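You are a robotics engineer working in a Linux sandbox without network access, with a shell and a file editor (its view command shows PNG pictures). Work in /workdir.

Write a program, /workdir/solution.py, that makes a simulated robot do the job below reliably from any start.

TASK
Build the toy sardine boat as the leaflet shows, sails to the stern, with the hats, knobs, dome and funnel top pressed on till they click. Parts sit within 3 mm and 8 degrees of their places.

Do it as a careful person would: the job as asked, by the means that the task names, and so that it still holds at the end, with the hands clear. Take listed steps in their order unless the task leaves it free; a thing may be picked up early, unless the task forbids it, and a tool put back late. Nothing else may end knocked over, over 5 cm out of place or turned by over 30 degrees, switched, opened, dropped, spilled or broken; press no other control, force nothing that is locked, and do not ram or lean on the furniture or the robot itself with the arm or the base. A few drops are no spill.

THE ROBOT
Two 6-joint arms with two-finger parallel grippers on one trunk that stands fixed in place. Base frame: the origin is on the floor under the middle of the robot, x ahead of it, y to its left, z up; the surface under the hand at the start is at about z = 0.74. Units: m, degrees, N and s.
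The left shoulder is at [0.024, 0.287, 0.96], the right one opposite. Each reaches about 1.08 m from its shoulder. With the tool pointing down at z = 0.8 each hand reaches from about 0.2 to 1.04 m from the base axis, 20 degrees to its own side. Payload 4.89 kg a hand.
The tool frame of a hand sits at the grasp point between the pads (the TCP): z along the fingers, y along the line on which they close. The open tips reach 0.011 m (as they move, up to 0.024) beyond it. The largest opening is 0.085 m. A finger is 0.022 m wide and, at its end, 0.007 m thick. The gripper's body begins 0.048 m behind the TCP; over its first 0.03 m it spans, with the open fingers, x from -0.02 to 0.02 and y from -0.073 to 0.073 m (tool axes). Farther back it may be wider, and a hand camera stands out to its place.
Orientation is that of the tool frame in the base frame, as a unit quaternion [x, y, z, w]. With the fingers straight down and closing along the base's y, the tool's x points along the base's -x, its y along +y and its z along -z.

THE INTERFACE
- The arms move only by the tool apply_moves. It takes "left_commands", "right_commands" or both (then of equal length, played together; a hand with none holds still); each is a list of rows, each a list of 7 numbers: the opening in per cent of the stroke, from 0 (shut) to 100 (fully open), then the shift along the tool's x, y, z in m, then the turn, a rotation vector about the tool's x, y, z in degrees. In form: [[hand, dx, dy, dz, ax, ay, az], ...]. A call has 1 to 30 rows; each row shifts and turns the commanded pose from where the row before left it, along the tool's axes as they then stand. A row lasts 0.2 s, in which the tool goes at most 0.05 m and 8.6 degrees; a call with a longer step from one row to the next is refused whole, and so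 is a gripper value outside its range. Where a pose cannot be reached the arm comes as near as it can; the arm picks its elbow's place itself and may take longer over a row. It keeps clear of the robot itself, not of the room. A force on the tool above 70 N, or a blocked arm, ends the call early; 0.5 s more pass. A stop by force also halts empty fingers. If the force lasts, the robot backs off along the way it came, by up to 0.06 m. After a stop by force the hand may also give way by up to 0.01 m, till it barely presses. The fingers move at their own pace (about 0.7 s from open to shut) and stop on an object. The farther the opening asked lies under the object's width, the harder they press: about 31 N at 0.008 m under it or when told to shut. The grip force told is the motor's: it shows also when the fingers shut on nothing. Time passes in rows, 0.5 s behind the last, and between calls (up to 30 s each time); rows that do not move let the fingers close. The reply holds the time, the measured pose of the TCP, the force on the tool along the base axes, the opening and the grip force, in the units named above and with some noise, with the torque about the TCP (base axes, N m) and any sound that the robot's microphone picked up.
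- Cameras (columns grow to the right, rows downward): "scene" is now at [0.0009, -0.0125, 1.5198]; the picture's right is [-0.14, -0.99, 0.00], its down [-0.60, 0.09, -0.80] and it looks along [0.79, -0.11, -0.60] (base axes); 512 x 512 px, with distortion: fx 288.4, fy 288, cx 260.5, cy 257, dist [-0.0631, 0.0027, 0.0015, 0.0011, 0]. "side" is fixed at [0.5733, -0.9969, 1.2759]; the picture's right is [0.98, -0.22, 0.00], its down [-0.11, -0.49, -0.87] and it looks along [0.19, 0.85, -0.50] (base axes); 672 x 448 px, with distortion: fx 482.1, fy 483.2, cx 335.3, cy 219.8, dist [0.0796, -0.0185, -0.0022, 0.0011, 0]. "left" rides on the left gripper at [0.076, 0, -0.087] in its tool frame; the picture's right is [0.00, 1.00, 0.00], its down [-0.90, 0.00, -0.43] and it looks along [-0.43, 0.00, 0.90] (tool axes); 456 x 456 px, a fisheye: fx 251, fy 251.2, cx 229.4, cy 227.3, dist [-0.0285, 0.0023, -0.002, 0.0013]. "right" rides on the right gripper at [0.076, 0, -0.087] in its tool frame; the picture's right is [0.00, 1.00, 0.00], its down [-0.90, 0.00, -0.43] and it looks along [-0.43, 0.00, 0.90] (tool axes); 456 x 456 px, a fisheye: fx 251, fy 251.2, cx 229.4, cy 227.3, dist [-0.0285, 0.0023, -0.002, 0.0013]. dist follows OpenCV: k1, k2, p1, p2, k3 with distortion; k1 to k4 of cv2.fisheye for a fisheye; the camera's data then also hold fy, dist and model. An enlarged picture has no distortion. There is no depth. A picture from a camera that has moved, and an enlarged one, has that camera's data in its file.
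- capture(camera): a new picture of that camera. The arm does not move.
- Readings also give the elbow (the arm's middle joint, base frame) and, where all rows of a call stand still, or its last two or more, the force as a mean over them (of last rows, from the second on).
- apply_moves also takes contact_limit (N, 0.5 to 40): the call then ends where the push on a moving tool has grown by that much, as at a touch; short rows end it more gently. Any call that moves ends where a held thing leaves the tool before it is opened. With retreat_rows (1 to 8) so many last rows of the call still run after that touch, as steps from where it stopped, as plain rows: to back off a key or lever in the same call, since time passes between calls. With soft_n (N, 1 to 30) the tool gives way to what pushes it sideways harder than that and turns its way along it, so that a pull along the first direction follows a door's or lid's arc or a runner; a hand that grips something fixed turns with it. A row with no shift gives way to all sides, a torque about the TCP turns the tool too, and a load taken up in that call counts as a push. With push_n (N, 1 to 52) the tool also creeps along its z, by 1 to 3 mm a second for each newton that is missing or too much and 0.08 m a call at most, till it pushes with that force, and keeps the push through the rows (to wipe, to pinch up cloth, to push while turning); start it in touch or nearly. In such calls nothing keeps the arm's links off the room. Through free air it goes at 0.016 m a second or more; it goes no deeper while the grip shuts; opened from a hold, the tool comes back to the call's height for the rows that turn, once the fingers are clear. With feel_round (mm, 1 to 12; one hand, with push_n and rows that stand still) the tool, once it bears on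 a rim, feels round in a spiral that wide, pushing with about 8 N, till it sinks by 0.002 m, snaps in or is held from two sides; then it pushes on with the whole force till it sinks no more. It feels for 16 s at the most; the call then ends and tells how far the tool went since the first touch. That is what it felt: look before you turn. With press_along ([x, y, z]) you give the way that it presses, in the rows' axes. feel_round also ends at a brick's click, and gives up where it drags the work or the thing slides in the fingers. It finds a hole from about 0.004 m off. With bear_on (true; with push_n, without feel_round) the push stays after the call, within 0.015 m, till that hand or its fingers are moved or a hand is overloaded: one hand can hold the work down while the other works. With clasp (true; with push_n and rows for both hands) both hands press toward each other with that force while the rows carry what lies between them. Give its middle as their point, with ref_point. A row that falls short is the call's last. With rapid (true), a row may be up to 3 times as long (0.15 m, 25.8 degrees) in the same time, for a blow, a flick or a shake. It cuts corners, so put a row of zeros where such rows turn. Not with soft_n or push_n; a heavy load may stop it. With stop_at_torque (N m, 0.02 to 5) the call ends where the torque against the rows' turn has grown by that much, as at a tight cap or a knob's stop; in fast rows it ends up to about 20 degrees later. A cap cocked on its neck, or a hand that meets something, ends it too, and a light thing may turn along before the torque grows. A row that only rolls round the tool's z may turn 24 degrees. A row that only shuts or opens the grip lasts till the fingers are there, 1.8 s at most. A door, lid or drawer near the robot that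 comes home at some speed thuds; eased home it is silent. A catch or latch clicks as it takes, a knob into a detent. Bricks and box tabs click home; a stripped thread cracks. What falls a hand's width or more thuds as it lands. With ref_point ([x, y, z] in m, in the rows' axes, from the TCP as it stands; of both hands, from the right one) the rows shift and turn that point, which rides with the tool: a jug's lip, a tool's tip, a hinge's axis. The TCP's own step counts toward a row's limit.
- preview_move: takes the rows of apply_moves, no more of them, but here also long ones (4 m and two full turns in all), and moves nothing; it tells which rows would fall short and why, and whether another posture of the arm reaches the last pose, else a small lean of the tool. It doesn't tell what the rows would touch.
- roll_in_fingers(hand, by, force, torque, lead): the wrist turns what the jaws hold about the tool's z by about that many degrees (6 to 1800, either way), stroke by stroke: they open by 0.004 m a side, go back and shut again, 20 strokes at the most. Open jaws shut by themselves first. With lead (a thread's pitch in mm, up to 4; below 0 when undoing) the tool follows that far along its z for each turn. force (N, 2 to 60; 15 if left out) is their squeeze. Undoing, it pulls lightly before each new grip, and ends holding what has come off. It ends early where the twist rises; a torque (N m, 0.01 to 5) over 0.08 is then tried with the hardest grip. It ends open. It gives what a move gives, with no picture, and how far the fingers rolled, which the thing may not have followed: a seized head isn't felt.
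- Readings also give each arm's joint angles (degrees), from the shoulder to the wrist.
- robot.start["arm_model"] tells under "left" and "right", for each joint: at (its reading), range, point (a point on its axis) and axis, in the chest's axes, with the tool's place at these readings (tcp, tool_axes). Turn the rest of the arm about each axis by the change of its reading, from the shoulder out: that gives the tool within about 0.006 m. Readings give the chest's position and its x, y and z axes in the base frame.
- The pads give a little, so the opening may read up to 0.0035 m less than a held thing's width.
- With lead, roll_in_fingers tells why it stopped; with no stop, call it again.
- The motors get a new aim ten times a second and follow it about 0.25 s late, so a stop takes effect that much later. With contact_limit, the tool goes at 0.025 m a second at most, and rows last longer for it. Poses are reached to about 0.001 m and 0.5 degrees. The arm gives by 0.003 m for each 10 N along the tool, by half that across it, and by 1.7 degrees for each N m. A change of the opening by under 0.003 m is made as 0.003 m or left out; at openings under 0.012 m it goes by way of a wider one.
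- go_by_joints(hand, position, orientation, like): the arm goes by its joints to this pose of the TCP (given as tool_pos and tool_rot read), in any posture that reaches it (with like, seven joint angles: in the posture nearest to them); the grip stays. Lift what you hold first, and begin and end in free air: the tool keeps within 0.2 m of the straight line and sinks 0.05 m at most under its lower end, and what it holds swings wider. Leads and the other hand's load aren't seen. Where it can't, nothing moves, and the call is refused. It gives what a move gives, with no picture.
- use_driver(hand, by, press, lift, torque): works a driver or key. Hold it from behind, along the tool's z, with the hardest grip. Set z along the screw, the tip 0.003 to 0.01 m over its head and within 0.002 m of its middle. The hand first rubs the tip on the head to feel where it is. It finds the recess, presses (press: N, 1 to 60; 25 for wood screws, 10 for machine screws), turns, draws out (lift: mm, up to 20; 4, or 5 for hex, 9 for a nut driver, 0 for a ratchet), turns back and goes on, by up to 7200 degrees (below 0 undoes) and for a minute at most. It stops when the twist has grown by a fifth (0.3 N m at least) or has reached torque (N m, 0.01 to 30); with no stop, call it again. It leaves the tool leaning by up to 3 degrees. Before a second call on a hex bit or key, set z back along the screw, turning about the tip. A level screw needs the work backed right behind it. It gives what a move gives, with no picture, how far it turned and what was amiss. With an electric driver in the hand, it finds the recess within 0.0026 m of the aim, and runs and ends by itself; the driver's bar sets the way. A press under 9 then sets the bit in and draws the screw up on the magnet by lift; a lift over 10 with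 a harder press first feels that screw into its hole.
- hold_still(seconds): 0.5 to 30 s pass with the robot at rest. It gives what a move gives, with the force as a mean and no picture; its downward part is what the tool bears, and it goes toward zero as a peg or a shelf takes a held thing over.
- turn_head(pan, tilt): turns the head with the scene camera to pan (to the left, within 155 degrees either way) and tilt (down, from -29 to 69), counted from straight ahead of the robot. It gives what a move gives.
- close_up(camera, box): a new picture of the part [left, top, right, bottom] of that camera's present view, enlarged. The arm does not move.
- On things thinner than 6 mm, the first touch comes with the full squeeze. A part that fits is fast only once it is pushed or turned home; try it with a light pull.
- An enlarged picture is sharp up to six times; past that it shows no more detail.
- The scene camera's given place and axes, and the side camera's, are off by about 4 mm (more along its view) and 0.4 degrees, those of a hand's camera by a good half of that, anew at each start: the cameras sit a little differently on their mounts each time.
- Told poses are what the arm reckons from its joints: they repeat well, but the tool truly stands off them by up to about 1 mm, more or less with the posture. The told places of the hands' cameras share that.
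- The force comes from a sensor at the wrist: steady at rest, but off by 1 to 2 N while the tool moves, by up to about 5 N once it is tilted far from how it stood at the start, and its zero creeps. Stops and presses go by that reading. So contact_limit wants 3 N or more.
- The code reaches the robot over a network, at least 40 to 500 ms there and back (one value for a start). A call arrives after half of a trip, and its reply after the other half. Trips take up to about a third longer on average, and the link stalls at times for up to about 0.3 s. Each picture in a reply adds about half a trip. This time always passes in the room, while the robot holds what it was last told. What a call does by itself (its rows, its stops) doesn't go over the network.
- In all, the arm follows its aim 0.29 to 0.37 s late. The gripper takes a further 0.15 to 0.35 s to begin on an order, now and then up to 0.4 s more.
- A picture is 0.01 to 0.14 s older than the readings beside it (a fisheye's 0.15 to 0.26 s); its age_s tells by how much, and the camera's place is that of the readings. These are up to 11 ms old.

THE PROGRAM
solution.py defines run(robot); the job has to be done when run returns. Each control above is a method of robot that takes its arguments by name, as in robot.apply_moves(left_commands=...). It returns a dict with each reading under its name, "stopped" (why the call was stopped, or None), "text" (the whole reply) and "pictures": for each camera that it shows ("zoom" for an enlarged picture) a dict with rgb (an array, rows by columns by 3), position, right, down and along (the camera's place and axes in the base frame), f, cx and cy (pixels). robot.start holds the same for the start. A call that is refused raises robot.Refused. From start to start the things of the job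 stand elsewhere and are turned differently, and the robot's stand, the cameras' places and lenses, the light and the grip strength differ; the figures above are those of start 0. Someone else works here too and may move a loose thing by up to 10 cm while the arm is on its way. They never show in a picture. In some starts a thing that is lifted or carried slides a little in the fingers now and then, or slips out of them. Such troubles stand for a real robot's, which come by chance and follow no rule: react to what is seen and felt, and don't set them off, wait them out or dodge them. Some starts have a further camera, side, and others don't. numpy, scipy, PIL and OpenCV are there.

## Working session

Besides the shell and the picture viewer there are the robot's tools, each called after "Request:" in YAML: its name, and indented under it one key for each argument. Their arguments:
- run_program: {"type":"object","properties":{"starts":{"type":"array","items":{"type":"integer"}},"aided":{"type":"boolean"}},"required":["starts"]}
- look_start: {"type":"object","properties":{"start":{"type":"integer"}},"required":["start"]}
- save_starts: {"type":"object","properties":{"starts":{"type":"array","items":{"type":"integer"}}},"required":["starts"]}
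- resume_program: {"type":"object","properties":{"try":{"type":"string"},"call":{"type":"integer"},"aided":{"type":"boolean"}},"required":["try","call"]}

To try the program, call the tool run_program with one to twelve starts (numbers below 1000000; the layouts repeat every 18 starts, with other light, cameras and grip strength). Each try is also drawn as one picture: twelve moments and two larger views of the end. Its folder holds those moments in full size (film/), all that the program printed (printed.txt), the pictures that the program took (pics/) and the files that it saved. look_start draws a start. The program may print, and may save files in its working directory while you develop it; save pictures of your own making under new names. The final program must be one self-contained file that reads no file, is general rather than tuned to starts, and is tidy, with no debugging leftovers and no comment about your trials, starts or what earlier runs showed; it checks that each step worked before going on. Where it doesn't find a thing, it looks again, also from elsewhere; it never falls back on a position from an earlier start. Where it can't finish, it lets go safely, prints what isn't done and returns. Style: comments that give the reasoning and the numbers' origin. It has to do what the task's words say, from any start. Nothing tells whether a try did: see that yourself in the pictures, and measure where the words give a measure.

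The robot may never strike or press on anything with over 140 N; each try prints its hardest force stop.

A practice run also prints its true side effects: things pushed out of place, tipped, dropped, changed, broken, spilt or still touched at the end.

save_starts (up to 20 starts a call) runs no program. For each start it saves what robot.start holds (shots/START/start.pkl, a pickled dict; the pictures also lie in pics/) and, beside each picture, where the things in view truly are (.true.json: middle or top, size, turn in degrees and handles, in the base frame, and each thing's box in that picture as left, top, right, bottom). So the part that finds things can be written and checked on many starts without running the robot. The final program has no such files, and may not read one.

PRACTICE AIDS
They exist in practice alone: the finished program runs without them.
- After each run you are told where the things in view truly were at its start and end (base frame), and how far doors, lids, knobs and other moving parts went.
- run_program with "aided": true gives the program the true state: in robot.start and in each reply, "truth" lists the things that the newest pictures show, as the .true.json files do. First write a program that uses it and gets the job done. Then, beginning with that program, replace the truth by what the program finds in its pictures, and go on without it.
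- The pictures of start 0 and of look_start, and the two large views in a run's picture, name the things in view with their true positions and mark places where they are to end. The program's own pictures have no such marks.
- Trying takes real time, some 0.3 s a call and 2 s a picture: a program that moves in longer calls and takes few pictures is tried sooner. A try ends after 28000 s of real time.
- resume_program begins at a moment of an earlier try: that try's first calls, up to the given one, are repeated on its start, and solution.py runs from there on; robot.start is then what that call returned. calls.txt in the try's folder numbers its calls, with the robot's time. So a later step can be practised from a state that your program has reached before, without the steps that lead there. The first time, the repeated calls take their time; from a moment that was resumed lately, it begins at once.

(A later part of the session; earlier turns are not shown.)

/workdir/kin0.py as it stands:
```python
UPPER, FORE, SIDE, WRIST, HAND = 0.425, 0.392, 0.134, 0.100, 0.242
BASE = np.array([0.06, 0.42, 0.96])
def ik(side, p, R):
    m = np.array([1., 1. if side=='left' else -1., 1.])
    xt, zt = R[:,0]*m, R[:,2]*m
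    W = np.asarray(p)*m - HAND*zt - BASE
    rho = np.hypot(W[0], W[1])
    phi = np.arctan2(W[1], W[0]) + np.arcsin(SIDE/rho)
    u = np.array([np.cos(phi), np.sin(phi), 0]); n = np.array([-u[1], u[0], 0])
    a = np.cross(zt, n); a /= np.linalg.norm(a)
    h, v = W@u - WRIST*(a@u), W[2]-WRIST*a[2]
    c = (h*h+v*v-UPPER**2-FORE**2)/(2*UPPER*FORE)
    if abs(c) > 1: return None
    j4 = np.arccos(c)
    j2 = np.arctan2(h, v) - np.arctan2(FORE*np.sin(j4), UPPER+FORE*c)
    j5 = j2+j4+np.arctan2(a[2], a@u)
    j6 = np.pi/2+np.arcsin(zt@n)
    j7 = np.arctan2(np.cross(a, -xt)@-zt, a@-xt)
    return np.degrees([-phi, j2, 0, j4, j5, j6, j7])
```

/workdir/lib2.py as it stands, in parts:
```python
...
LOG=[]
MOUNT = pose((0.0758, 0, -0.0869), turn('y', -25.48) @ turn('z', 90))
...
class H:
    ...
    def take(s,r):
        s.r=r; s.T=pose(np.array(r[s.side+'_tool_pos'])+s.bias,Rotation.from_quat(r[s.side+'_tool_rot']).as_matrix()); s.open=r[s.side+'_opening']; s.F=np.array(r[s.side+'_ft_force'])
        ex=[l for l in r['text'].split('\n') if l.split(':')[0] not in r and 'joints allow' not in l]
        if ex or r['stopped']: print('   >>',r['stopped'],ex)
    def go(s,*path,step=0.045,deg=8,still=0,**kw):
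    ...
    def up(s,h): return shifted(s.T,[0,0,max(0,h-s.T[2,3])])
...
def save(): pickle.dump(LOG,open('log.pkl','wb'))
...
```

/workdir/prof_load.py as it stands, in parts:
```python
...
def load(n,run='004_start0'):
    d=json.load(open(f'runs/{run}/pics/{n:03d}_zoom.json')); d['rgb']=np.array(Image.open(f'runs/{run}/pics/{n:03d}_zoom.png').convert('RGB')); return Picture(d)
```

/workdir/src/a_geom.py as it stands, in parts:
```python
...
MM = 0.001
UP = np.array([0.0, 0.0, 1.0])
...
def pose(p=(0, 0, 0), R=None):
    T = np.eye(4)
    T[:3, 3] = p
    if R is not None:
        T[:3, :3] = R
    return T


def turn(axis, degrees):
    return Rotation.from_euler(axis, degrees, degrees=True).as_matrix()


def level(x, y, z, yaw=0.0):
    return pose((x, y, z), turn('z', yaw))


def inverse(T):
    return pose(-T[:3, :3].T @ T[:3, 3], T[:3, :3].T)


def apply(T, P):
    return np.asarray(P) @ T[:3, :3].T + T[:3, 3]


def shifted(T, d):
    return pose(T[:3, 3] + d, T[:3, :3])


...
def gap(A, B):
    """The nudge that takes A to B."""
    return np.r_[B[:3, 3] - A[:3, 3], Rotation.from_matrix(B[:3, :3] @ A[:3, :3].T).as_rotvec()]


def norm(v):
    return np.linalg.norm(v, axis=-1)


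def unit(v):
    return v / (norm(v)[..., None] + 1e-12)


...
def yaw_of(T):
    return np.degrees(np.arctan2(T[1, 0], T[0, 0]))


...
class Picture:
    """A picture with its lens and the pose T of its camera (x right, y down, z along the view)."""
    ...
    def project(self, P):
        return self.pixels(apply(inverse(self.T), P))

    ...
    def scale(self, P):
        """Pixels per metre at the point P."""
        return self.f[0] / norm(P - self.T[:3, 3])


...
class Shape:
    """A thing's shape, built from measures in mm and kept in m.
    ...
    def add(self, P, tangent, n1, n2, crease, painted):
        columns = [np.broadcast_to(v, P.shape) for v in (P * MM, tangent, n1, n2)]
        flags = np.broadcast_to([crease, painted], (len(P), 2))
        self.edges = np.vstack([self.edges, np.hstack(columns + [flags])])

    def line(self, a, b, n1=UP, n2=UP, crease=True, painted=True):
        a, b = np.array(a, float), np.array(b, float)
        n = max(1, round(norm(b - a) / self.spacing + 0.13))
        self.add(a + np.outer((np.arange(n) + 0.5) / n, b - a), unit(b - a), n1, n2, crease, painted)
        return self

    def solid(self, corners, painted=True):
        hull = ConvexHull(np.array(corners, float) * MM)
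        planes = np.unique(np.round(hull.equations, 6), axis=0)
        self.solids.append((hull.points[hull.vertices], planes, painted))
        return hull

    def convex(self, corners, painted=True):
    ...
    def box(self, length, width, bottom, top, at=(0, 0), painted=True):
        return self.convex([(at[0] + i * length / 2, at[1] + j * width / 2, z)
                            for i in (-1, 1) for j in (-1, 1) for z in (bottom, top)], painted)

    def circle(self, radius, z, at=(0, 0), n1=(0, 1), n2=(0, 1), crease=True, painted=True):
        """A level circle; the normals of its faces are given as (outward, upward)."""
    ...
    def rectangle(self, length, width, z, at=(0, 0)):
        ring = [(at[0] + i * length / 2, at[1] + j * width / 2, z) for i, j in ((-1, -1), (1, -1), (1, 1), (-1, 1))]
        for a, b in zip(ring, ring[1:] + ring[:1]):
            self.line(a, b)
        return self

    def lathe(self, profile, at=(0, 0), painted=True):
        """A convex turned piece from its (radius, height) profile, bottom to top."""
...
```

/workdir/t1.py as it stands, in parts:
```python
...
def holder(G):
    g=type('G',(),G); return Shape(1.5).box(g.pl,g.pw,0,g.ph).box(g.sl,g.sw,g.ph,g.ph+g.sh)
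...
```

```bash
cd /workdir && cat > src/b_kit.py <<'EOF'


# ---------------------------------------------------------------------------
# The kit. Measures are in mm, taken from close-ups of the parts. A part's
# frame lies in the middle of its underside; the hull's lies on the deck, with
# x to the bow and y to port.
# ---------------------------------------------------------------------------

TABLE = 0.74
DECK = TABLE + 42 * MM
PLATE = 12 * MM  # thickness of the holders in which the sails stand


def hull_shape():
    shape = Shape(2.0)
    port = [(-200, 46), (-185, 56), (-140, 62), (50, 62), (100, 56), (140, 43), (175, 23), (200, 3)]
    outline = np.array([(x, -y, 0) for x, y in port] + [(x, y, 0) for x, y in port[::-1]], float)
    # The deck's near edge is wood on wood beside painted stripes, so it counts only as an outline.
    for a, b in zip(outline, np.roll(outline, -1, axis=0)):
        shape.line(a, b, UP, unit(np.cross(unit(b - a), UP) - 0.3 * UP), crease=False)
    shape.solid(np.vstack([outline, outline * (0.9, 0.75, 1) - 42 * UP]))
    for x in (-178, 100):
        shape.box(24.4, 14.4, 0, 20, (x, 0))
    for side in (-1, 1):
        shape.lathe([(14.7, 0), (14.7, 7)], (-134, 33 * side))
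        shape.lathe([(2.85, 0), (2.85, 11), (2.2, 12)], (96, 38 * side))
    for x, top in ((-79, 88), (-41, 65)):
        shape.lathe([(3.9, 0), (3.9, top - 1.2), (3, top)], (x, 0))
    return shape.box(73.3, 57.4, 0, 7, (30.5, 0)).lathe([(5.85, 0), (5.85, 12.8), (4.9, 14)], (150, 0))


def slab_shape(length, width, height):
    shape = Shape(1.5).box(length, width, 0, height)
    return shape.circle(4.35, height, (-19, 0)).circle(4.35, height, (19, 0))


def figure_shape():
    shape = Shape().lathe([(11, 0), (11, 21.7), (6, 29)])
    shape.lathe([(6, 29), (8.8, 33), (9.2, 38), (8, 42)], painted=False)
    return shape.lathe([(3, 42), (3, 48), (2.3, 49)], painted=False)


def sail_shape(mast, boom, peak):
    shape = Shape(2.0).box(16, 6, 0, 24, painted=False).lathe([(6, 24), (5, mast)], painted=False)
    shape.lathe([(3, mast), (3, mast + 6), (2.2, mast + 7)], painted=False)
    shape.box(boom - 5, 3, 47, 52, (-(boom + 5) / 2, 0), painted=False)
    cloth = ((-4.5, 52), (-boom, 52), (-peak, mast - 25), (-4.5, mast - 8))
    return shape.convex([(x, y, z) for x, z in cloth for y in (-1, 1)])


HULL = hull_shape()
HOLDER = Shape(2.0).box(80, 60, 0, 12).box(24.4, 14.4, 12, 32)
CABIN, WHEELHOUSE, ROOF = slab_shape(72, 54, 24), slab_shape(64, 48, 22), slab_shape(76, 56, 8)
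FUNNEL = Shape().lathe([(11.5, 0), (11.5, 26)]).circle(4.4, 25)
FUNNEL_TOP = Shape().lathe([(12.5, 0), (12.5, 10.2), (7, 11.3)])
DOME = Shape().lathe([(10, 0), (10, 11), (9.5, 15), (7.1, 19), (0.8, 22)])
BLOCK = Shape(1.5).box(30, 50, 0, 18).rectangle(25, 45, 18)
BUOY = Shape().lathe([(17, 0), (17, 8)]).circle(8.1, 8)
LAMP = Shape().lathe([(8, 0), (8, 14.7), (4, 18.8)])
FIGURE = figure_shape()
HAT = Shape().lathe([(13, 0), (13, 1.3)]).lathe([(8.8, 1.3), (8.8, 9), (5.5, 11.3)])
KNOB = Shape().lathe([(7.5, 0), (7.5, 7.7), (7.1, 9.9), (3.4, 13.8)])
MIZZEN, MAIN = sail_shape(130, 55, 33), sail_shape(180, 105, 63)


class Thing:
    """A thing on the table, with its pose T once it has been found."""

    def __init__(self, name, shape, paint, period=0):
        self.name, self.shape, self.paint = name, shape, paint
        self.period = period  # the turn after which it looks the same; 0 if it is round
        self.T = None


class Part(Thing):
    """A part and how it goes on.

    It sits at `seat` in the frame of its host and slides down `depth` mm to get there.
    `grips` lists (heading in its frame or None for any, width, height of the pads' lowest corner).
    """

    def __init__(self, name, shape, paint, host, seat, depth, grips, period=0, clicks=False):
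        super().__init__(name, shape, paint, period)
        self.host, self.seat, self.depth = host, pose(np.array(seat) * MM), depth * MM
        self.grips, self.clicks = grips, clicks
        self.holder = Thing(name + "'s holder", HOLDER, 'wood', 180) if shape in (MIZZEN, MAIN) else None
        self.placed = False


def leaflet(hull):
    """The parts in the order of the leaflet's steps 2 to 12."""
    def across(length, width, *heights):
        return [(h, width if h % 180 == 0 else length, z) for z in heights for h in (0, 90, 180, 270)]

    def around(width, *heights):
        return [(None, width, z) for z in heights]

    def by_masthead(mast):
        # The sail starts 8 mm under the masthead; the pads can go lower only if they lie along it.
        return [(180, 10, mast - 25)] + [(h, 10, mast - 6.5) for h in range(0, 360, 15)]

    def block(name, x):
        return Part(name, BLOCK, 'teal', hull, (x, 0, 0), 7, across(30, 50, 9), 180)

    def figure(name, paint, y):
        return Part(name, FIGURE, paint, hull, (-134, y, 0), 7, around(22, 10, 14))

    skipper, deckhand = figure('skipper', 'blue', -33), figure('deckhand', 'yellow', 33)
    mizzen = Part('mizzen sail', MIZZEN, 'beige', hull, (-178, 0, 0), 20, by_masthead(130), 360)
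    main = Part('main sail', MAIN, 'rust', hull, (100, 0, 0), 20, by_masthead(180), 360)
    return [
        Part('cabin', CABIN, 'white', hull, (-60, 0, 0), 88, across(72, 54, 8), 180),
        Part('wheelhouse', WHEELHOUSE, 'sky', hull, (-60, 0, 24), 64, across(64, 48, 6), 180),
        Part('roof', ROOF, 'red', hull, (-60, 0, 46), 42, across(76, 56, 1.5), 180),
        Part('funnel', FUNNEL, 'yellow', hull, (-79, 0, 54), 34, around(23, 10)),
        Part('radar dome', DOME, 'white', hull, (-41, 0, 54), 11, around(20, 3), clicks=True),
        Part('funnel top', FUNNEL_TOP, 'black', hull, (-79, 0, 80), 8, around(25, 2), clicks=True),
        block('aft sardine block', 12.5),
        block('fore sardine block', 48.5),
        Part('lifebuoy', BUOY, 'orange', hull, (150, 0, 0), 14, around(34, 1.5)),
        Part('green lamp', LAMP, 'green', hull, (96, -38, 0), 12, around(16, 4)),
        Part('red lamp', LAMP, 'red', hull, (96, 38, 0), 12, around(16, 4)),
        skipper,
        deckhand,
        Part('white hat', HAT, 'white', skipper, (0, 0, 42), 7, around(17.6, 2.5), clicks=True),
        Part('red hat', HAT, 'red', deckhand, (0, 0, 42), 7, around(17.6, 2.5), clicks=True),
        mizzen,
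        main,
        Part('blue knob', KNOB, 'blue', mizzen, (0, 0, 130), 7, around(15, 1.5), clicks=True),
        Part('gold knob', KNOB, 'gold', main, (0, 0, 180), 7, around(15, 1.5), clicks=True),
    ]
EOF
cat > src/c_reach.py <<'EOF'


# ---------------------------------------------------------------------------
# Reach and room
# ---------------------------------------------------------------------------

# Link lengths and the left arm's base, from robot.start["arm_model"]; the right arm is its mirror image.
UPPER_ARM, FOREARM, SIDE_STEP, WRIST, HAND = 0.425, 0.392, 0.134, 0.100, 0.242
ARM_BASE = np.array([0.06, 0.42, 0.96])
MIRROR = {'left': np.array([1.0, 1.0, 1.0]), 'right': np.array([1.0, -1.0, 1.0])}
# The joints' ranges, narrowed: a stretched elbow or a flat wrist is singular, and the arm stalls there.
JOINT_LOW, JOINT_HIGH = np.array([-120, -60, 18, -55, 20, -168]), np.array([120, 100, 155, 260, 160, 168])
STROKE = 85.0  # mm


def aim(p, heading, pitch=0.0):
    """The tool at p, leaning by `pitch` from straight down toward `heading`, its jaws closing level."""
    return pose(p, turn('z', heading) @ turn('y', -pitch) @ np.diag([-1.0, 1.0, -1.0]))


def joints(side, T):
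    """The six joint angles for a tool pose (elbow up, wrist down), or None if it is out of reach."""
    x, z = T[:3, 0] * MIRROR[side], T[:3, 2] * MIRROR[side]
    wrist = T[:3, 3] * MIRROR[side] - HAND * z - ARM_BASE
    swing = np.arctan2(wrist[1], wrist[0]) + np.arcsin(SIDE_STEP / max(np.hypot(*wrist[:2]), SIDE_STEP))
    out, across = np.array([np.cos(swing), np.sin(swing), 0]), np.array([-np.sin(swing), np.cos(swing), 0])
    link = unit(np.cross(z, across))
    far, high = (wrist - WRIST * link) @ out, wrist[2] - WRIST * link[2]
    cosine = (far ** 2 + high ** 2 - UPPER_ARM ** 2 - FOREARM ** 2) / (2 * UPPER_ARM * FOREARM)
    if abs(cosine) > 1:
        return None
    elbow = np.arccos(cosine)
    shoulder = np.arctan2(far, high) - np.arctan2(FOREARM * np.sin(elbow), UPPER_ARM + FOREARM * cosine)
    q = np.degrees([-swing, shoulder, elbow, shoulder + elbow + np.arctan2(link[2], link @ out),
                    np.pi / 2 + np.arcsin(z @ across), np.arctan2(np.cross(link, x) @ z, -link @ x)])
    return q if np.all((q > JOINT_LOW) & (q < JOINT_HIGH)) else None


def posture(side, q):
    """The tool pose for these joint angles, and points along the forearm and the wrist."""
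    swing, shoulder, elbow, tip, lean, roll = np.radians(q) * (-1, 1, 1, 1, 1, 1)
    out, across = np.array([np.cos(swing), np.sin(swing), 0]), np.array([-np.sin(swing), np.cos(swing), 0])
    joint = ARM_BASE + UPPER_ARM * (np.sin(shoulder) * out + np.cos(shoulder) * UP)
    end = joint + FOREARM * (np.sin(shoulder + elbow) * out + np.cos(shoulder + elbow) * UP)
    link = np.cos(tip - shoulder - elbow) * out + np.sin(tip - shoulder - elbow) * UP
    inner = end - SIDE_STEP * across
    wrist = inner + WRIST * link
    z = np.sin(lean) * np.cross(across, link) - np.cos(lean) * across
    x = np.sin(roll) * np.cross(link, z) - np.cos(roll) * link
    x, z = x * MIRROR[side], z * MIRROR[side]
    points = np.vstack([np.linspace(joint, end, 10), np.linspace(end, inner, 5), np.linspace(inner, wrist, 4)])
    return pose(wrist * MIRROR[side] + HAND * z, np.column_stack([x, np.cross(z, x), z])), points * MIRROR[side]


def tip_reach(opening):
    """How far the fingertips reach beyond the TCP (mm): they swing on 57.5 mm links, and reach 11 mm when open."""
    return np.sqrt(57.5 ** 2 - (opening / 2 - 5.6) ** 2) - 33


def skin(corners, spacing):
    """Points over the faces of a six-sided solid, given its corners as a 2 x 2 x 2 array in mm."""
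    P = np.array(corners, float).reshape(2, 2, 2, 3)
    for axis in range(3):
        a, b = np.take(P, 0, axis), np.take(P, 1, axis)
        P = np.linspace(a, b, int(norm(b - a).max() / spacing) + 2, axis=axis)
    inner = np.zeros(P.shape[:3], bool)
    inner[1:-1, 1:-1, 1:-1] = True
    return P[~inner] * MM


def finger_solids(opening):
    """The corners of the pads, their backs and the links of both fingers (mm, tool frame)."""
    tip, y = tip_reach(opening), opening / 2
    # Each: half its width along x, and its (y, z) outline, as the other hand's camera shows them.
    pieces = [(11, [(y, tip), (y + 6.6, tip), (y, tip - 37.5), (y + 6.6, tip - 37.5)]),
              (8, [(y + 6.6, tip - 5.5), (y + 13.5, tip - 5.5), (y + 6.6, tip - 42), (y + 13.5, tip - 42)]),
              (14, [(y + 1, tip - 38), (y + 17, tip - 38), (y + 1, tip - 50), (y + 32, tip - 44)]),
              (19.5, [(y + 1, tip - 50), (y + 14, tip - 44), (6, -84), (20, -84)]),
              (14, [(y + 18, tip - 50), (y + 33, tip - 44), (40, -96), (68, -68 - 0.27 * opening)])]
    return [[(i * half, side * y, z) for i in (-1, 1) for y, z in outline]
            for half, outline in pieces for side in (-1, 1)]


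PALM = [(x, y * (1 if z > -60 else 2), z) for x in (-15, 15) for y in (-22, 22) for z in (-48, -82)]


@functools.cache
def hand_points(opening):
    """The hand's surface as two point sets: the fingertips and the rest."""
    solids = finger_solids(opening)
    blocks = [((-19, 19), (-44, 44), (-100, -82)), ((-54, -30), (-16, 16), (-120, -82)),
              ((66, 100), (-14, 14), (-115, -82)), ((38, 66), (-6, 6), (-125, -103))]
    angle = np.linspace(0, 2 * np.pi, 36, endpoint=False)
    barrel = [(39 * np.cos(a), 39 * np.sin(a), z) for a in angle for z in range(-100, -250, -7)]
    rest = [skin(corners, 6) for corners in solids[4:] + [PALM] + [list(itertools.product(*b)) for b in blocks]]
    return np.vstack([skin(corners, 3) for corners in solids[:4]]), np.vstack(rest + [np.array(barrel) * MM])


class Relief:
    """The height of everything on the table over a 1 mm grid, widened by several margins.

    What clears it at one pose also clears it all the way straight up from there.
    """

    CORNER, CELLS = np.array([0.3, -1.0]), (1100, 2000)
    MARGINS = (1, 2, 4, 8, 16)  # mm

    def __init__(self, things):
        solids = [apply(thing.T, corners) for thing in things for corners, _, _ in thing.shape.solids]
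        self.outlines = [(cv2.convexHull(np.round((P[:, 1::-1] - self.CORNER[::-1]) / MM * 16).astype(np.int32)),
                          P[:, 2].max()) for P in sorted(solids, key=lambda P: P[:, 2].max())]
        self.maps = {}

    def clears(self, P, margin, headroom=None):
        if margin not in self.maps:
            self.maps[margin] = heights = np.full(self.CELLS, TABLE, np.float32)
            for outline, top in self.outlines:
                cv2.fillConvexPoly(heights, outline, top, shift=4)
                cv2.polylines(heights, [outline], True, top, 2 * margin - 1, shift=4)
        cell = np.clip(np.round((P[:, :2] - self.CORNER) / MM).astype(int), 0, np.array(self.CELLS) - 1)
        headroom = margin if headroom is None else headroom
        return bool(np.all(P[:, 2] >= self.maps[margin][cell[:, 0], cell[:, 1]] + headroom * MM))

    def room(self, side, T, opening):
        """The widest margin (mm) that the arm keeps at this pose; 0 if it touches or cannot reach.

        The fingertips, whose place is known best, need half of it sideways and 1 mm below.
        """
        q = joints(side, T)
        # The arm's housings reach 55 mm from its middle line.
        if q is None or not self.clears(posture(side, q)[1], 65):
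            return 0
        tips, rest = (apply(T, P) for P in hand_points(round(opening)))
        kept = 0
        for narrow, margin in zip(self.MARGINS, self.MARGINS[1:]):
            if not (self.clears(tips, narrow, 1) and self.clears(rest, margin)):
                break
            kept = margin
        return kept


def grip_pose(heading, pitch, width, low, offset=0.0):
    """The tool's pose in a part's frame, with the pads' lowest corner `low` mm above the part's underside.

    The more the tool leans, the nearer the part's axis passes to that corner, so that it enters the
    pads within about 2 mm above it. `offset` moves the pads along the heading.
    """
    side = 1 if pitch >= 0 else -1
    T = aim((0, 0, 0), heading, pitch)
    corner = turn('z', heading) @ (offset - side * 11 * (1 - abs(pitch) / 45), 0, low)
    return shifted(T, (corner - T[:3, :3] @ (side * 11, 0, tip_reach(width))) * MM)
EOF
sed -i '1i import functools' src/a_geom.py
cat > dev.py <<'EOF'
import glob as _g
for _f in sorted(_g.glob('/workdir/src/[a-y]_*.py')): exec(compile(open(_f).read(),_f,'exec'))
from PIL import Image
import pickle, json, time, sys
np.set_printoptions(precision=2,suppress=True,linewidth=170)
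def sheet(ims,cols,out='/workdir/v/a.png'):
    h=max(i.shape[0] for i in ims); w=max(i.shape[1] for i in ims)
    W=np.zeros((h*((len(ims)+cols-1)//cols),w*cols,3),np.uint8)
    for k,i in enumerate(ims): W[k//cols*h:k//cols*h+i.shape[0],k%cols*w:k%cols*w+i.shape[1]]=i
    Image.fromarray(W).save(out)
NAMES={'boat cabin':'cabin','boat wheelhouse':'wheelhouse','wheelhouse roof':'roof','boat funnel':'funnel','red boat lamp':'red lamp','green boat lamp':'green lamp','boat lifebuoy':'lifebuoy','toy skipper':'skipper','toy deckhand':'deckhand'}
def truth(s):
    th={}
    for f in _g.glob(f'/workdir/shots/{s%18}/pics/*.true.json'):
        for t in json.load(open(f))['things']: th[(t['name'],tuple(t['centre']))]=t
    hull=Thing('hull',HULL,'wood',360); parts=leaflet(hull); by={p.name:p for p in parts}; blocks=['aft sardine block','fore sardine block']
    for t in th.values():
        n=NAMES.get(t['name'],t['name']); T=level(*t['centre'][:2],TABLE,t['yaw'])
        if n=='boat hull': hull.T=shifted(T,(0,0,.042)); continue
        if n=='sardine block': n=blocks.pop(0)
        p=by[n]
        if p.holder: p.holder.T=T@pose((0.0243 if 'miz' in n else .0502,0,0)); T=shifted(p.holder.T,(0,0,PLATE))
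        p.T=T
    return hull,parts
EOF
cat > feas.py <<'EOF'
from dev import *
q=np.array([10,20,70,100,80,30.]); T,_=posture('right',q); print(joints('right',T))
t=time.time()
P=(0,15,25,35,45,55,-15,-30,-45)
for s in range(18):
    hull,parts=truth(s); out=[]
    for p in parts:
        others=[hull]+[o for o in parts if o.T is not None and o is not p]+[o.holder for o in parts if o.holder]
        seat=p.host.T@p.seat; pick=Relief(others+[p]) if p.T is not None else None; T0=p.T; p.T=seat; put=Relief(others+[p]); best=None; pl=set(); pk=set()
        for side in ('left','right'):
          for pitch in P:
            for h,w,low in p.grips:
              for off in ((0,) if h is None or p.holder else (0,-12)):
                def room(R,T,lift,gap):
                    b=0
                    for hh in ([h+k for k in range(0,360,p.period)] if h is not None else range(0,360,15)):
                        A=T@grip_pose(hh,pitch,w,low,off)
                        if joints(side,shifted(A,(0,0,lift))) is not None: b=max(b,R.room(side,A,min(85,w+gap)))
                    return b
                b=room(put,seat,p.depth+.008,5); a=room(pick,T0,.03,8) if pick else 16
                if b: pl.add((side,b))
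                if a: pk.add(side)
                c=(min(a,b,4),-abs(pitch),side[0],pitch)
                if c[0] and (best is None or c>best): best=c
        out.append(p.name.split()[0][:4]+':'+(f'{best[2]}{best[3]}'+('!' if best[0]<4 else '') if best else ('RELAY' if pl and pk else 'NOPLACE' if not pl else 'NOPICK')))
    print(s,hull.T[:2,3],round(yaw_of(hull.T)),' '.join(out),flush=True)
print(time.time()-t)
EOF
timeout 570 python3 feas.py
```

```text
[ 10.  20.  70. 100.  80. -30.]
0 [ 0.86 -0.11] 82 cabi:r25! whee:r0! roof:l25! funn:NOPICK rada:r0 funn:r0 aft:r0! fore:r0! life:r15 gree:r15! red:r0 skip:r0! deck:r0 whit:r0 red:r0 mizz:r-30! main:r15! blue:r0 gold:r15
1 [ 0.93 -0.09] -83 cabi:r25! whee:l25! roof:r15! funn:l15! rada:r15! funn:l15! aft:r15! fore:r15! life:r0 gree:r0 red:RELAY skip:r45 deck:r45! whit:l0 red:l25 mizz:l15! main:r15! blue:l15! gold:r15
2 [0.91 0.23] 92 cabi:l0! whee:l15! roof:l0! funn:l45 rada:l0 funn:l0 aft:NOPICK fore:l0! life:l0 gree:l0 red:l0 skip:l15! deck:l35! whit:l15 red:l0 mizz:l15! main:l15! blue:r25 gold:l0
3 [0.89 0.03] -89 cabi:l15! whee:l15! roof:l0! funn:l0 rada:r45 funn:l0 aft:NOPICK fore:r15! life:r0 gree:r0 red:r15! skip:l0! deck:l45! whit:l0 red:l0 mizz:l0! main:r15! blue:l0 gold:r45
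4 [ 0.87 -0.05] -92 cabi:r15! whee:l15! roof:l15! funn:l45 rada:r15 funn:l15! aft:r0! fore:r0! life:r0 gree:r0 red:r0 skip:r15! deck:RELAY whit:l0 red:l15 mizz:l0! main:r15! blue:l0 gold:r0
5 [0.93 0.04] -94 cabi:l15! whee:l15! roof:l15! funn:r45 rada:l15! funn:l25 aft:NOPLACE fore:RELAY life:r-30 gree:r25 red:l-30! skip:l0 deck:l35 whit:l0 red:l15 mizz:l15! main:r15! blue:l25 gold:r45
6 [0.89 0.07] -91 cabi:l0! whee:l25! roof:l0! funn:l0 rada:l0! funn:l0 aft:r25! fore:r15! life:r0 gree:r0 red:r15! skip:l15! deck:l0! whit:l0 red:l0 mizz:l0! main:r15! blue:l0 gold:r45
7 [0.95 0.14] 93 cabi:l15! whee:l15! roof:l15! funn:r45 rada:l15! funn:l45 aft:RELAY fore:RELAY life:l0 gree:l15! red:l0 skip:r45 deck:r25 whit:r45 red:r15 mizz:l-30! main:l55! blue:r25! gold:l45
8 [0.9  0.12] -94 cabi:l0! whee:l0! roof:l0! funn:l0 rada:l0 funn:l0 aft:r45! fore:l0! life:r25 gree:l0 red:l15! skip:l0 deck:l35 whit:l0 red:l0 mizz:l0! main:r25! blue:l0 gold:r45
9 [0.91 0.07] -73 cabi:l0! whee:l0! roof:l0! funn:l0 rada:l0 funn:l0 aft:RELAY fore:NOPLACE life:r25 gree:r25 red:l45 skip:l0 deck:l25! whit:l0 red:l0 mizz:l0! main:r25! blue:l0 gold:r25!
10 [ 0.94 -0.  ] -90 cabi:l45 whee:l15 roof:l15 funn:l15 rada:r25 funn:l15 aft:NOPLACE fore:r35 life:r15 gree:r0 red:r35 skip:l25 deck:RELAY whit:l0 red:l15 mizz:l15! main:r25! blue:l15 gold:r25
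11 [0.92 0.14] 78 cabi:l15! whee:l15! roof:l15! funn:l45 rada:l15 funn:l15 aft:l0! fore:l35! life:l0 gree:l25 red:l0 skip:r35 deck:r55! whit:r15 red:l0 mizz:l15! main:l45! blue:r15 gold:l45
12 [ 0.98 -0.01] -93 cabi:l25! whee:l25! roof:l25! funn:r45 rada:r35! funn:r45 aft:NOPLACE fore:NOPLACE life:r15! gree:r45 red:r45 skip:l25 deck:RELAY whit:l15 red:l45 mizz:l25! main:r25! blue:l25! gold:r45
13 [0.88 0.08] -88 cabi:l0! whee:l0! roof:l0! funn:r45 rada:l0 funn:l0 aft:l0! fore:r15! life:r0 gree:r0 red:r45 skip:l0 deck:RELAY whit:l0 red:l0 mizz:l0! main:r15! blue:l0 gold:r45
14 [ 0.88 -0.05] -84 cabi:l15! whee:r15! roof:l0! funn:l15! rada:r15! funn:l15! aft:r0! fore:r0! life:r0 gree:r0 red:r25 skip:r15! deck:r-30! whit:l0 red:l0 mizz:l0! main:r0! blue:l0 gold:r15!
15 [0.9  0.03] -81 cabi:l15! whee:l0! roof:l0! funn:l0 rada:l15 funn:l0 aft:l-15! fore:r25! life:r-15 gree:r0 red:r15 skip:l0 deck:l-30! whit:l0 red:l0 mizz:l0! main:r15! blue:l0 gold:r15!
16 [0.88 0.05] -91 cabi:l0! whee:l0! roof:l0! funn:l0 rada:l0! funn:l0 aft:l0! fore:r15! life:r0 gree:r0 red:r15! skip:l15! deck:l45! whit:l0 red:l0 mizz:l0! main:r15! blue:l0 gold:r45
17 [0.85 0.05] 83 cabi:r0! whee:l15! roof:l0! funn:l15! rada:l0 funn:r0! aft:RELAY fore:RELAY life:l0 gree:l0 red:l0 skip:r0 deck:r0 whit:r0 red:r0 mizz:l15! main:RELAY blue:r0 gold:l0
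77.962322473526
```

```bash
cd /workdir && sed -i 's/x = np.sin(roll) \* np.cross(link, z) - np.cos(roll) \* link/x = np.sin(roll) * np.cross(z, link) - np.cos(roll) * link/' src/c_reach.py && cat src/a_geom.py kin0.py lib2.py > solution.py && cat >> solution.py <<'EOF'
def run(robot):
    np.set_printoptions(precision=2,suppress=True,linewidth=170)
    h=H(robot,'left'); T=aim([0.85,0.15,0.95],-20,25); h.go(T)
    def show(n):
        print(n,round(h.r['clock'],2),gap(T,h.T)*[1e3,1e3,1e3,57.3,57.3,57.3],h.F,h.open)
    def cam():
        p=Picture(robot.close_up(camera='left',box=[190,150,266,226])['pictures']['zoom'])
        print('   cam',gap(T,p.T@inverse(MOUNT))*[1e3,1e3,1e3,57.3,57.3,57.3])
    def raw(rows,**k):
        h.take(robot.apply_moves(left_commands=rows,**k))
    show('arrive'); cam(); cam()
    for i in range(3): raw([[100,0,0,0,0,0,0]]); show('zero')
    cam()
    for d in (0.0002,0.0002,0.0002,-0.0002,-0.0004,0.001,-0.001):
        raw([[100,0,d,0,0,0,0]]); show(f'y{d}')
    for d in (0.0003,0.0003,-0.0003,-0.0003):
        raw([[100,d,0,0,0,0,0]]); show(f'x{d}')
    for i in range(3): h.go(T); show('settle')
    cam()
    h.go(shifted(T,[0,0,-0.03])); show('down30'); h.go(T); show('up30')
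    h.go(shifted(T,[0,0,-0.03]),step=0.002,contact_limit=4); show('down30 slow'); h.go(T,still=2); show('up30 still')
    h.go(aim([0.7,0.5,0.95],20,0),T); show('round trip'); raw([[100,0,0,0,0,0,0]]); show('zero')
    h.go(aim([0.7,0.5,0.95],20,0),T,still=2); show('round trip still'); raw([[100,0,0,0,0,0,0]]); show('zero')
    for g in (30,27,24,20,10):
        raw([[g,0,0,0,0,0,0]]); show(f'g{g}')
    print(h.r['text'])
EOF
```

```text
(no output)
```

Request:
run_program:
  starts: [17]

```text
start 17: the program ran to its end; ended at 48 s after 35 calls; force stops 0; side effects: none; picture: runs/012_start17/film.png
truly, at the start (base frame, m): boat hull middle [0.852, 0.052, 0.805], turned 83.0 degrees; boat cabin middle [0.663, 0.21, 0.752], turned 35.0 degrees; boat wheelhouse middle [0.988, 0.095, 0.751], turned -101.0 degrees; wheelhouse roof middle [0.819, 0.585, 0.744], turned 16.0 degrees; boat funnel middle [1.023, 0.386, 0.753], turned -121.0 degrees; red boat lamp middle [0.764, 0.33, 0.749], turned 12.0 degrees; green boat lamp middle [0.736, 0.192, 0.749], turned 16.0 degrees; boat lifebuoy middle [0.655, 0.093, 0.744], turned -77.0 degrees; sardine block middle [0.984, -0.024, 0.749], turned 58.0 degrees; sardine block middle [0.682, -0.267, 0.749], turned -133.0 degrees; toy skipper middle [0.732, -0.176, 0.764], turned -127.0 degrees; toy deckhand middle [0.756, -0.318, 0.764], turned -1.0 degrees; main sail middle [0.93, -0.291, 0.844], turned -151.0 degrees; mizzen sail middle [0.899, 0.309, 0.82], turned 162.0 degrees; funnel top middle [0.73, -0.005, 0.746], turned 179.0 degrees; radar dome middle [0.803, 0.409, 0.751], turned -50.0 degrees
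truly, at the end (base frame, m): boat hull middle [0.852, 0.052, 0.805], turned 83.0 degrees; boat cabin middle [0.663, 0.21, 0.752], turned 35.0 degrees; boat wheelhouse middle [0.988, 0.095, 0.751], turned -101.0 degrees; wheelhouse roof middle [0.819, 0.585, 0.744], turned 16.0 degrees; boat funnel middle [1.023, 0.386, 0.753], turned -121.0 degrees; red boat lamp middle [0.764, 0.33, 0.749], turned 12.0 degrees; green boat lamp middle [0.736, 0.192, 0.749], turned 16.0 degrees; boat lifebuoy middle [0.655, 0.093, 0.744], turned -77.0 degrees; sardine block middle [0.984, -0.024, 0.749], turned 58.0 degrees; sardine block middle [0.682, -0.267, 0.749], turned -133.0 degrees; toy skipper middle [0.732, -0.176, 0.764], turned -127.0 degrees; toy deckhand middle [0.756, -0.318, 0.764], turned -1.0 degrees; main sail middle [0.93, -0.291, 0.844], turned -151.0 degrees; mizzen sail middle [0.899, 0.309, 0.82], turned 162.0 degrees; funnel top middle [0.73, -0.005, 0.746], turned 179.0 degrees; radar dome middle [0.803, 0.409, 0.751], turned -50.0 degrees
9  -0.3  -0.16 -0.08 -0.09] [-1.9 -0.2 -0.6] 0.0852
y-0.001 13.4 [-0.5   0.1  -0.3  -0.16 -0.08 -0.09] [-1.7  0.1 -0.7] 0.0852
x0.0003 14.5 [-0.5   0.   -0.4  -0.16 -0.08 -0.09] [-1.5  0.1 -0.5] 0.0852
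x0.0003 15.5 [-0.5   0.   -0.4  -0.16 -0.08 -0.09] [-1.5 -0.1 -0.6] 0.0852
x-0.0003 16.5 [-0.5   0.   -0.3  -0.16 -0.08 -0.09] [-1.5  0.  -0.4] 0.0852
x-0.0003 17.5 [-0.5   0.   -0.4  -0.16 -0.08 -0.09] [-1.4 -0.4 -0.6] 0.0852
settle 18.6 [ 0.6   0.2  -0.3  -0.16 -0.08 -0.09] [-1.8 -0.1 -0.6] 0.0852
settle 19.6 [-0.4  -0.2   0.9   0.46  0.06 -0.07] [-1.5  0.  -0.8] 0.0852
settle 20.6 [ 0.4  -0.2  -0.4  -0.04  0.04  0.52] [-1.9 -0.1 -0.8] 0.0852
   cam [ 0.9  -0.26 -0.23 -0.14 -0.    0.53]
down30 21.9 [  0.1   -0.3  -29.9   -0.16  -0.08  -0.09] [-1.3 -0.5 -0.5] 0.0852
up30 22.9 [-0.4   0.6  -0.5  -0.03  0.01 -0.07] [-1.8  0.2 -0.8] 0.0852
down30 slow 26.8 [ -0.3    0.5  -29.2   -0.03   0.01  -0.07] [-1.8 -0.4 -0.3] 0.0852
up30 still 28.2 [ 0.1  -0.5   0.   -0.16 -0.08 -0.09] [-1.6 -0.2 -1.2] 0.0852
round trip 32.6 [ 0.4  -0.7  -0.3   0.33  0.45  0.24] [-1.9 -0.1 -0.7] 0.0852
zero 33.6 [ 0.3  -0.4  -0.1   0.19  0.11  0.1 ] [-2.1  0.2 -0.5] 0.0852
round trip still 38.5 [ 0.   -0.1   0.2   0.19  0.11  0.1 ] [-1.9  0.  -0.7] 0.0852
zero 39.5 [0.1  0.3  0.4  0.1  0.24 0.07] [-2.  -0.1 -0.6] 0.0852
g30 41.5 [0.1  0.3  0.4  0.1  0.24 0.07] [-1.9 -0.1 -0.8] 0.0252
g27 43.2 [0.1  0.3  0.4  0.1  0.24 0.07] [-1.9 -0.2 -0.5] 0.0224
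g24 44.9 [0.1  0.3  0.4  0.1  0.24 0.07] [-1.9 -0.2 -0.7] 0.0192
g20 46.5 [0.1  0.3  0.4  0.1  0.24 0.07] [-1.8 -0.1 -0.7] 0.0164
g10 47.7 [0.1  0.3  0.4  0.1  0.24 0.07] [-1.7 -0.3 -0.6] 0.0084
clock: 47.7
left_tool_pos: [0.8501, 0.1503, 0.9504]
left_tool_rot: [0.169, 0.962, -0.037, 0.211]
left_ft_force: [-1.7, -0.3, -0.6]
left_mean force: [-1.83, -0.17, -0.64]
left_moment: [0.0, -0.22, 0.04]
left_opening: 0.0084
left_finger_force: 0.0
left_joint angles: [8.2, 39.7, 0.0, 74.1, 138.1, 85.1, -10.7]
left_elbow: [0.3279, 0.3739, 1.2871]
right_tool_pos: [0.5082, -0.2361, 1.0069]
right_tool_rot: [0.0, 1.0, 0.0, 0.0]
right_ft_force: [0.2, 0.1, -0.2]
right_mean force: [0.13, 0.01, -0.05]
right_moment: [-0.01, 0.04, 0.0]
right_opening: 0.0852
right_finger_force: 0.0
right_joint angles: [6.3, -0.2, 0.0, 110.5, 110.3, 90.0, 6.3]
right_elbow: [0.057, -0.4131, 1.3851]
left joints allow a turn about the tool's z of: [160.0, -180.0]
chest position: [0.0, 0.0, 0.96]
chest axes: [[1.0, 0.0, 0.0], [0.0, 1.0, 0.0], [0.0, 0.0, 1.0]]
head pan, tilt: [12.4, 33.9]
```

```bash
cd /workdir && head -16 runs/012_start17/printed.txt
```

```text
arrive 2.4 [-0.1  -0.3  -0.2  -0.01  0.15 -0.06] [-2.  -0.4  0.1] 0.0852
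   cam [ 0.5  -0.45 -0.59 -0.12  0.08  0.  ]
   cam [ 0.45 -0.35 -0.58 -0.15  0.03  0.02]
zero 4.0 [-0.3  -0.2  -0.2  -0.16 -0.08 -0.09] [-2.  -0.2  0.1] 0.0852
zero 5.0 [-0.3  -0.2  -0.3  -0.16 -0.08 -0.09] [-1.8  0.   0.2] 0.0852
zero 6.0 [-0.3  -0.2  -0.3  -0.16 -0.08 -0.09] [-2.   0.1  0.1] 0.0852
   cam [ 0.37 -0.32 -0.45 -0.15  0.01  0.03]
y0.0002 7.3 [-0.3  -0.2  -0.3  -0.16 -0.08 -0.09] [-2.1  0.   0.1] 0.0852
y0.0002 8.3 [-0.3  -0.2  -0.3  -0.16 -0.08 -0.09] [-1.9  0.   0. ] 0.0852
y0.0002 9.3 [ 0.6   0.2  -0.3  -0.16 -0.08 -0.09] [-2.2 -0.1 -0.4] 0.0852
y-0.0002 10.4 [ 0.6   0.1  -0.2  -0.16 -0.08 -0.09] [-2.2 -0.1 -0.3] 0.0852
y-0.0004 11.4 [-0.4  -0.1  -0.4  -0.16 -0.08 -0.09] [-1.9  0.  -0.4] 0.0852
y0.001 12.4 [ 0.2   0.9  -0.3  -0.16 -0.08 -0.09] [-1.9 -0.2 -0.6] 0.0852
y-0.001 13.4 [-0.5   0.1  -0.3  -0.16 -0.08 -0.09] [-1.7  0.1 -0.7] 0.0852
x0.0003 14.5 [-0.5   0.   -0.4  -0.16 -0.08 -0.09] [-1.5  0.1 -0.5] 0.0852
x0.0003 15.5 [-0.5   0.   -0.4  -0.16 -0.08 -0.09] [-1.5 -0.1 -0.6] 0.0852
```

```bash
cd /workdir && cat > survey_lib.py <<'EOF'
def survey(robot):
    hs=[H(robot,s) for s in ('left','right')]
    def zoom(cam,box,name,**k):
        z=robot.close_up(camera=cam,box=[int(b) for b in box])['pictures']['zoom']; LOG.append(dict(name=name,cam=cam,pic=z,**k)); return z
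    for h,s in zip(hs,(1,-1)):
        h.go(h.up(1.0),aim([0.42,0.6*s,1.0],0),still=1)
        for box in ((100,190,216,306),(243,190,359,306)): zoom(h.side,box,'pad',open=h.open,T=h.T)
    robot.turn_head(pan=0,tilt=42)
    p=robot.capture(camera='scene')['pictures']['scene']; LOG.append(dict(name='wide',pic=p)); P=Picture(p)
    for y in np.arange(0.72,-0.62,-0.33):
        for x in (0.71,0.97):
            X=np.array([x,y,0.76]); uv=P.project(X); half=max(43,P.scale(X)*0.2)
            zoom('scene',np.r_[uv-half,uv+half].round(),'tile')
    X=np.array([1.15,0.05,0.87]); uv=P.project(X); half=P.scale(X)*0.42
    zoom('scene',np.r_[uv-half,uv+half].round(),'back')
    return hs
EOF
cat src/a_geom.py kin0.py lib2.py survey_lib.py > solution.py && cat >> solution.py <<'EOF'
def run(robot):
    np.set_printoptions(precision=2,suppress=True,linewidth=170)
    h,_=survey(robot); save()
    T=aim([0.85,0.15,0.97],-20,25); h.go(T,still=1); R=T[:3,:3]
    for name,k,step,n in (('x',0,.00015,20),('x',0,-.00015,12),('y',1,.00015,20),('z',2,.00015,16),('rz',5,.1,14),('ry',4,.1,14),('rx',3,.1,14)):
        out=[]
        for i in range(n):
            d=np.zeros(6); d[k]=step
            h.take(robot.apply_moves(left_commands=[[100,*(R.T@d[:3]).tolist(),*(R.T@d[3:]).tolist()]]))
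            out.append(gap(T,h.T)*[1e3,1e3,1e3,57.3,57.3,57.3])
        print(name,step); print(np.array(out).T[[0,1,2] if k<3 else slice(None)].round(1))
EOF
```

```text
(no output)
```

Request:
run_program:
  starts: [108]

```text
start 108: the program ran to its end; ended at 126 s after 130 calls; force stops 0; side effects: none; picture: runs/013_start108/film.png
truly, at the start (base frame, m): boat hull middle [0.863, -0.107, 0.805], turned 82.0 degrees; boat cabin middle [0.729, 0.347, 0.752], turned -113.0 degrees; boat wheelhouse middle [0.661, 0.097, 0.751], turned 71.0 degrees; wheelhouse roof middle [0.894, 0.432, 0.744], turned 19.0 degrees; boat funnel middle [0.998, 0.005, 0.753], turned 25.0 degrees; red boat lamp middle [0.711, -0.015, 0.749], turned -17.0 degrees; green boat lamp middle [0.69, -0.321, 0.749], turned 142.0 degrees; boat lifebuoy middle [0.68, -0.27, 0.744], turned -89.0 degrees; sardine block middle [0.738, -0.147, 0.749], turned -7.0 degrees; sardine block middle [0.717, -0.418, 0.749], turned 18.0 degrees; toy skipper middle [0.654, -0.565, 0.764], turned 73.0 degrees; toy deckhand middle [0.866, -0.541, 0.764], turned 128.0 degrees; main sail middle [0.866, -0.419, 0.844], turned 171.0 degrees; mizzen sail middle [0.896, 0.172, 0.82], turned 180.0 degrees; funnel top middle [0.744, 0.068, 0.746], turned 173.0 degrees; radar dome middle [0.706, -0.065, 0.751], turned -72.0 degrees
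truly, at the end (base frame, m): boat hull middle [0.863, -0.107, 0.805], turned 82.0 degrees; boat cabin middle [0.729, 0.347, 0.752], turned -113.0 degrees; boat wheelhouse middle [0.661, 0.097, 0.751], turned 71.0 degrees; wheelhouse roof middle [0.894, 0.432, 0.744], turned 19.0 degrees; boat funnel middle [0.998, 0.005, 0.753], turned 25.0 degrees; red boat lamp middle [0.711, -0.015, 0.749], turned -17.0 degrees; green boat lamp middle [0.69, -0.321, 0.749], turned 142.0 degrees; boat lifebuoy middle [0.68, -0.27, 0.744], turned -89.0 degrees; sardine block middle [0.738, -0.147, 0.749], turned -7.0 degrees; sardine block middle [0.717, -0.418, 0.749], turned 18.0 degrees; toy skipper middle [0.654, -0.565, 0.764], turned 73.0 degrees; toy deckhand middle [0.866, -0.541, 0.764], turned 128.0 degrees; main sail middle [0.866, -0.419, 0.844], turned 171.0 degrees; mizzen sail middle [0.896, 0.172, 0.82], turned 180.0 degrees; funnel top middle [0.744, 0.068, 0.746], turned 173.0 degrees; radar dome middle [0.706, -0.065, 0.751], turned -72.0 degrees
x 0.00015
[[ 1.1  1.1  1.1  2.2  2.1  2.1  2.1  2.1  2.1  2.1  2.8  2.8  2.8  3.7  3.7  3.7  3.7  3.7  3.7  3.7]
 [ 1.6  1.6  1.6  1.5  1.5  1.4  1.5  1.5  1.5  1.5  2.   2.   2.   2.   2.   2.   2.   2.   2.   2. ]
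 [-1.9 -2.  -1.9 -1.9 -1.9 -1.9 -1.9 -1.9 -1.9 -1.9 -2.6 -2.6 -2.6 -2.6 -2.7 -2.7 -2.6 -2.6 -2.7 -2.6]]
x -0.00015
[[ 3.7  3.7  3.7  3.7  3.7  3.7  3.7  2.5  2.5  2.5  2.5  2.5]
 [ 2.   2.   2.   2.   2.   2.   2.   2.   2.   2.   2.   2. ]
 [-2.6 -2.6 -2.7 -2.6 -2.6 -2.6 -2.7 -2.7 -2.7 -2.7 -2.7 -2.7]]
y 0.00015
[[ 2.5  2.5  2.5  2.5  2.5  2.5  2.5  2.5  2.7  2.7  2.7  2.7  2.7  2.7  2.7  2.7  2.7  2.7  2.7  2.6]
 [ 2.   2.   2.   2.   2.   2.   2.   2.   3.   2.9  2.9  2.9  2.9  2.9  2.9  2.9  2.9  2.9  2.9  4.1]
 [-2.7 -2.7 -2.7 -2.7 -2.7 -2.7 -2.7 -2.7 -2.6 -2.6 -2.6 -2.6 -2.6 -2.6 -2.6 -2.6 -2.6 -2.6 -2.6 -2.6]]
z 0.00015
[[ 2.6  2.6  2.6  2.6  2.6  3.8  3.8  3.8  3.8  3.8  3.9  3.9  3.9  3.9  3.9  3.9]
 [ 4.   4.   4.   4.   4.   4.1  4.1  4.1  4.1  4.1  4.   4.   4.   4.   4.   4. ]
 [-2.6 -2.5 -1.5 -1.5 -1.5 -1.4 -1.4 -1.4 -1.4 -1.4 -0.5 -0.6 -0.6 -0.6 -0.6 -0.6]]
rz 0.1
[[ 3.9  3.9  3.9  3.9  3.9  3.9  3.9  3.9  3.9  3.9  3.9  3.9  3.9  3.9]
 [ 4.   4.   4.   4.   4.   3.9  4.   4.   3.9  3.9  3.9  3.9  3.9  3.8]
 [-0.6 -0.6 -0.6 -0.5 -0.5 -0.5 -0.5 -0.5 -0.4 -0.5 -0.5 -0.5 -0.5 -0.4]
 [ 0.1  0.1  0.1  0.   0.   0.   0.   0.   0.1  0.1  0.1  0.1  0.1  0.1]
 [ 0.1  0.1  0.1  0.   0.   0.   0.   0.   0.   0.   0.   0.   0.   0.1]
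 [ 0.2  0.2  0.2  0.7  0.7  0.7  0.7  0.7  1.1  1.1  1.1  1.1  1.1  1.7]]
ry 0.1
[[ 3.9  3.9  3.9  4.   4.   4.   4.   4.   4.1  4.   4.   4.   4.   4.1]
 [ 3.9  3.9  3.9  3.9  3.9  3.9  3.9  3.9  3.9  3.9  3.9  3.9  3.9  3.9]
 [-0.5 -0.5 -0.5 -0.4 -0.4 -0.4 -0.4 -0.4 -0.4 -0.3 -0.3 -0.3 -0.3 -0.3]
 [ 0.1  0.1  0.1 -0.1 -0.1 -0.1 -0.1 -0.1  0.1  0.1  0.1  0.1  0.1  0.1]
 [ 0.1  0.1  0.7  0.6  0.6  0.6  0.6  0.6  1.   1.   1.   1.   1.   1.6]
 [ 1.7  1.7  1.6  1.6  1.6  1.6  1.6  1.6  1.7  1.7  1.7  1.7  1.7  1.7]]
rx 0.1
[[ 4.1  4.1  4.1  4.1  4.1  4.1  4.1  4.1  4.1  4.1  4.1  4.2  4.1  4.1]
 [ 3.9  3.9  3.7  3.8  3.8  3.8  3.8  3.7  3.7  3.7  3.7  3.8  3.6  3.6]
 [-0.3 -0.3 -0.2 -0.2 -0.2 -0.2 -0.2 -0.2 -0.2 -0.2 -0.2 -0.1 -0.2 -0.2]
 [ 0.1  0.1  0.6  0.6  0.6  0.6  0.6  1.   1.   1.   1.   1.5  1.6  1.6]
 [ 1.6  1.6  1.5  1.5  1.5  1.5  1.5  1.6  1.6  1.6  1.6  1.5  1.6  1.5]
 [ 1.7  1.7  1.7  1.7  1.7  1.7  1.7  1.7  1.7  1.7  1.7  1.8  1.7  1.7]]
```

```bash
cd /workdir && cat > t1.py <<'EOF'
from dev import *
L=pickle.load(open('runs/013_start108/log.pkl','rb'))
for l in L: p=l['pic']; print(l['name'],p['rgb'].shape,p['f'],p['cx'],p['cy'],p['along'])
T=[l['pic']['rgb'] for l in L if l['name']=='tile']
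sheet([cv2.resize(i,(400,400),interpolation=cv2.INTER_AREA) for i in T[1::2]+T[0::2]+[L[4]['pic']['rgb'],L[-1]['pic']['rgb'],L[0]['pic']['rgb'],L[1]['pic']['rgb']]],5)
EOF
python3 t1.py
```

```text
pad (456, 456, 3) 839.8 500.8 145.3 [ 0.43 -0.   -0.9 ]
pad (456, 456, 3) 838.9 -45.6 145.4 [ 0.43 -0.   -0.9 ]
pad (456, 456, 3) 839.8 500.8 145.3 [ 0.43 -0.   -0.9 ]
pad (456, 456, 3) 838.9 -45.6 145.4 [ 0.43 -0.   -0.9 ]
wide (512, 512, 3) 256.0 260.5 257.0 [ 0.74  0.   -0.67]
tile (512, 512, 3) 1364.3 1214.9 144.6 [ 0.74  0.   -0.67]
tile (512, 512, 3) 1401.8 1085.5 360.8 [ 0.74  0.   -0.67]
tile (512, 512, 3) 1371.4 778.0 141.1 [ 0.74  0.   -0.67]
tile (512, 512, 3) 1479.9 729.3 363.2 [ 0.74  0.   -0.67]
tile (512, 512, 3) 1314.3 334.0 146.9 [ 0.74  0.   -0.67]
tile (512, 512, 3) 1511.9 330.9 369.6 [ 0.74  0.   -0.67]
tile (512, 512, 3) 1340.9 -96.8 144.2 [ 0.74  0.   -0.67]
tile (512, 512, 3) 1501.7 -79.5 363.9 [ 0.74  0.   -0.67]
tile (512, 512, 3) 1419.8 -579.5 136.0 [ 0.74  0.   -0.67]
tile (512, 512, 3) 1444.5 -457.0 362.3 [ 0.74  0.   -0.67]
back (512, 512, 3) 780.4 288.2 438.1 [ 0.74  0.   -0.67]
```

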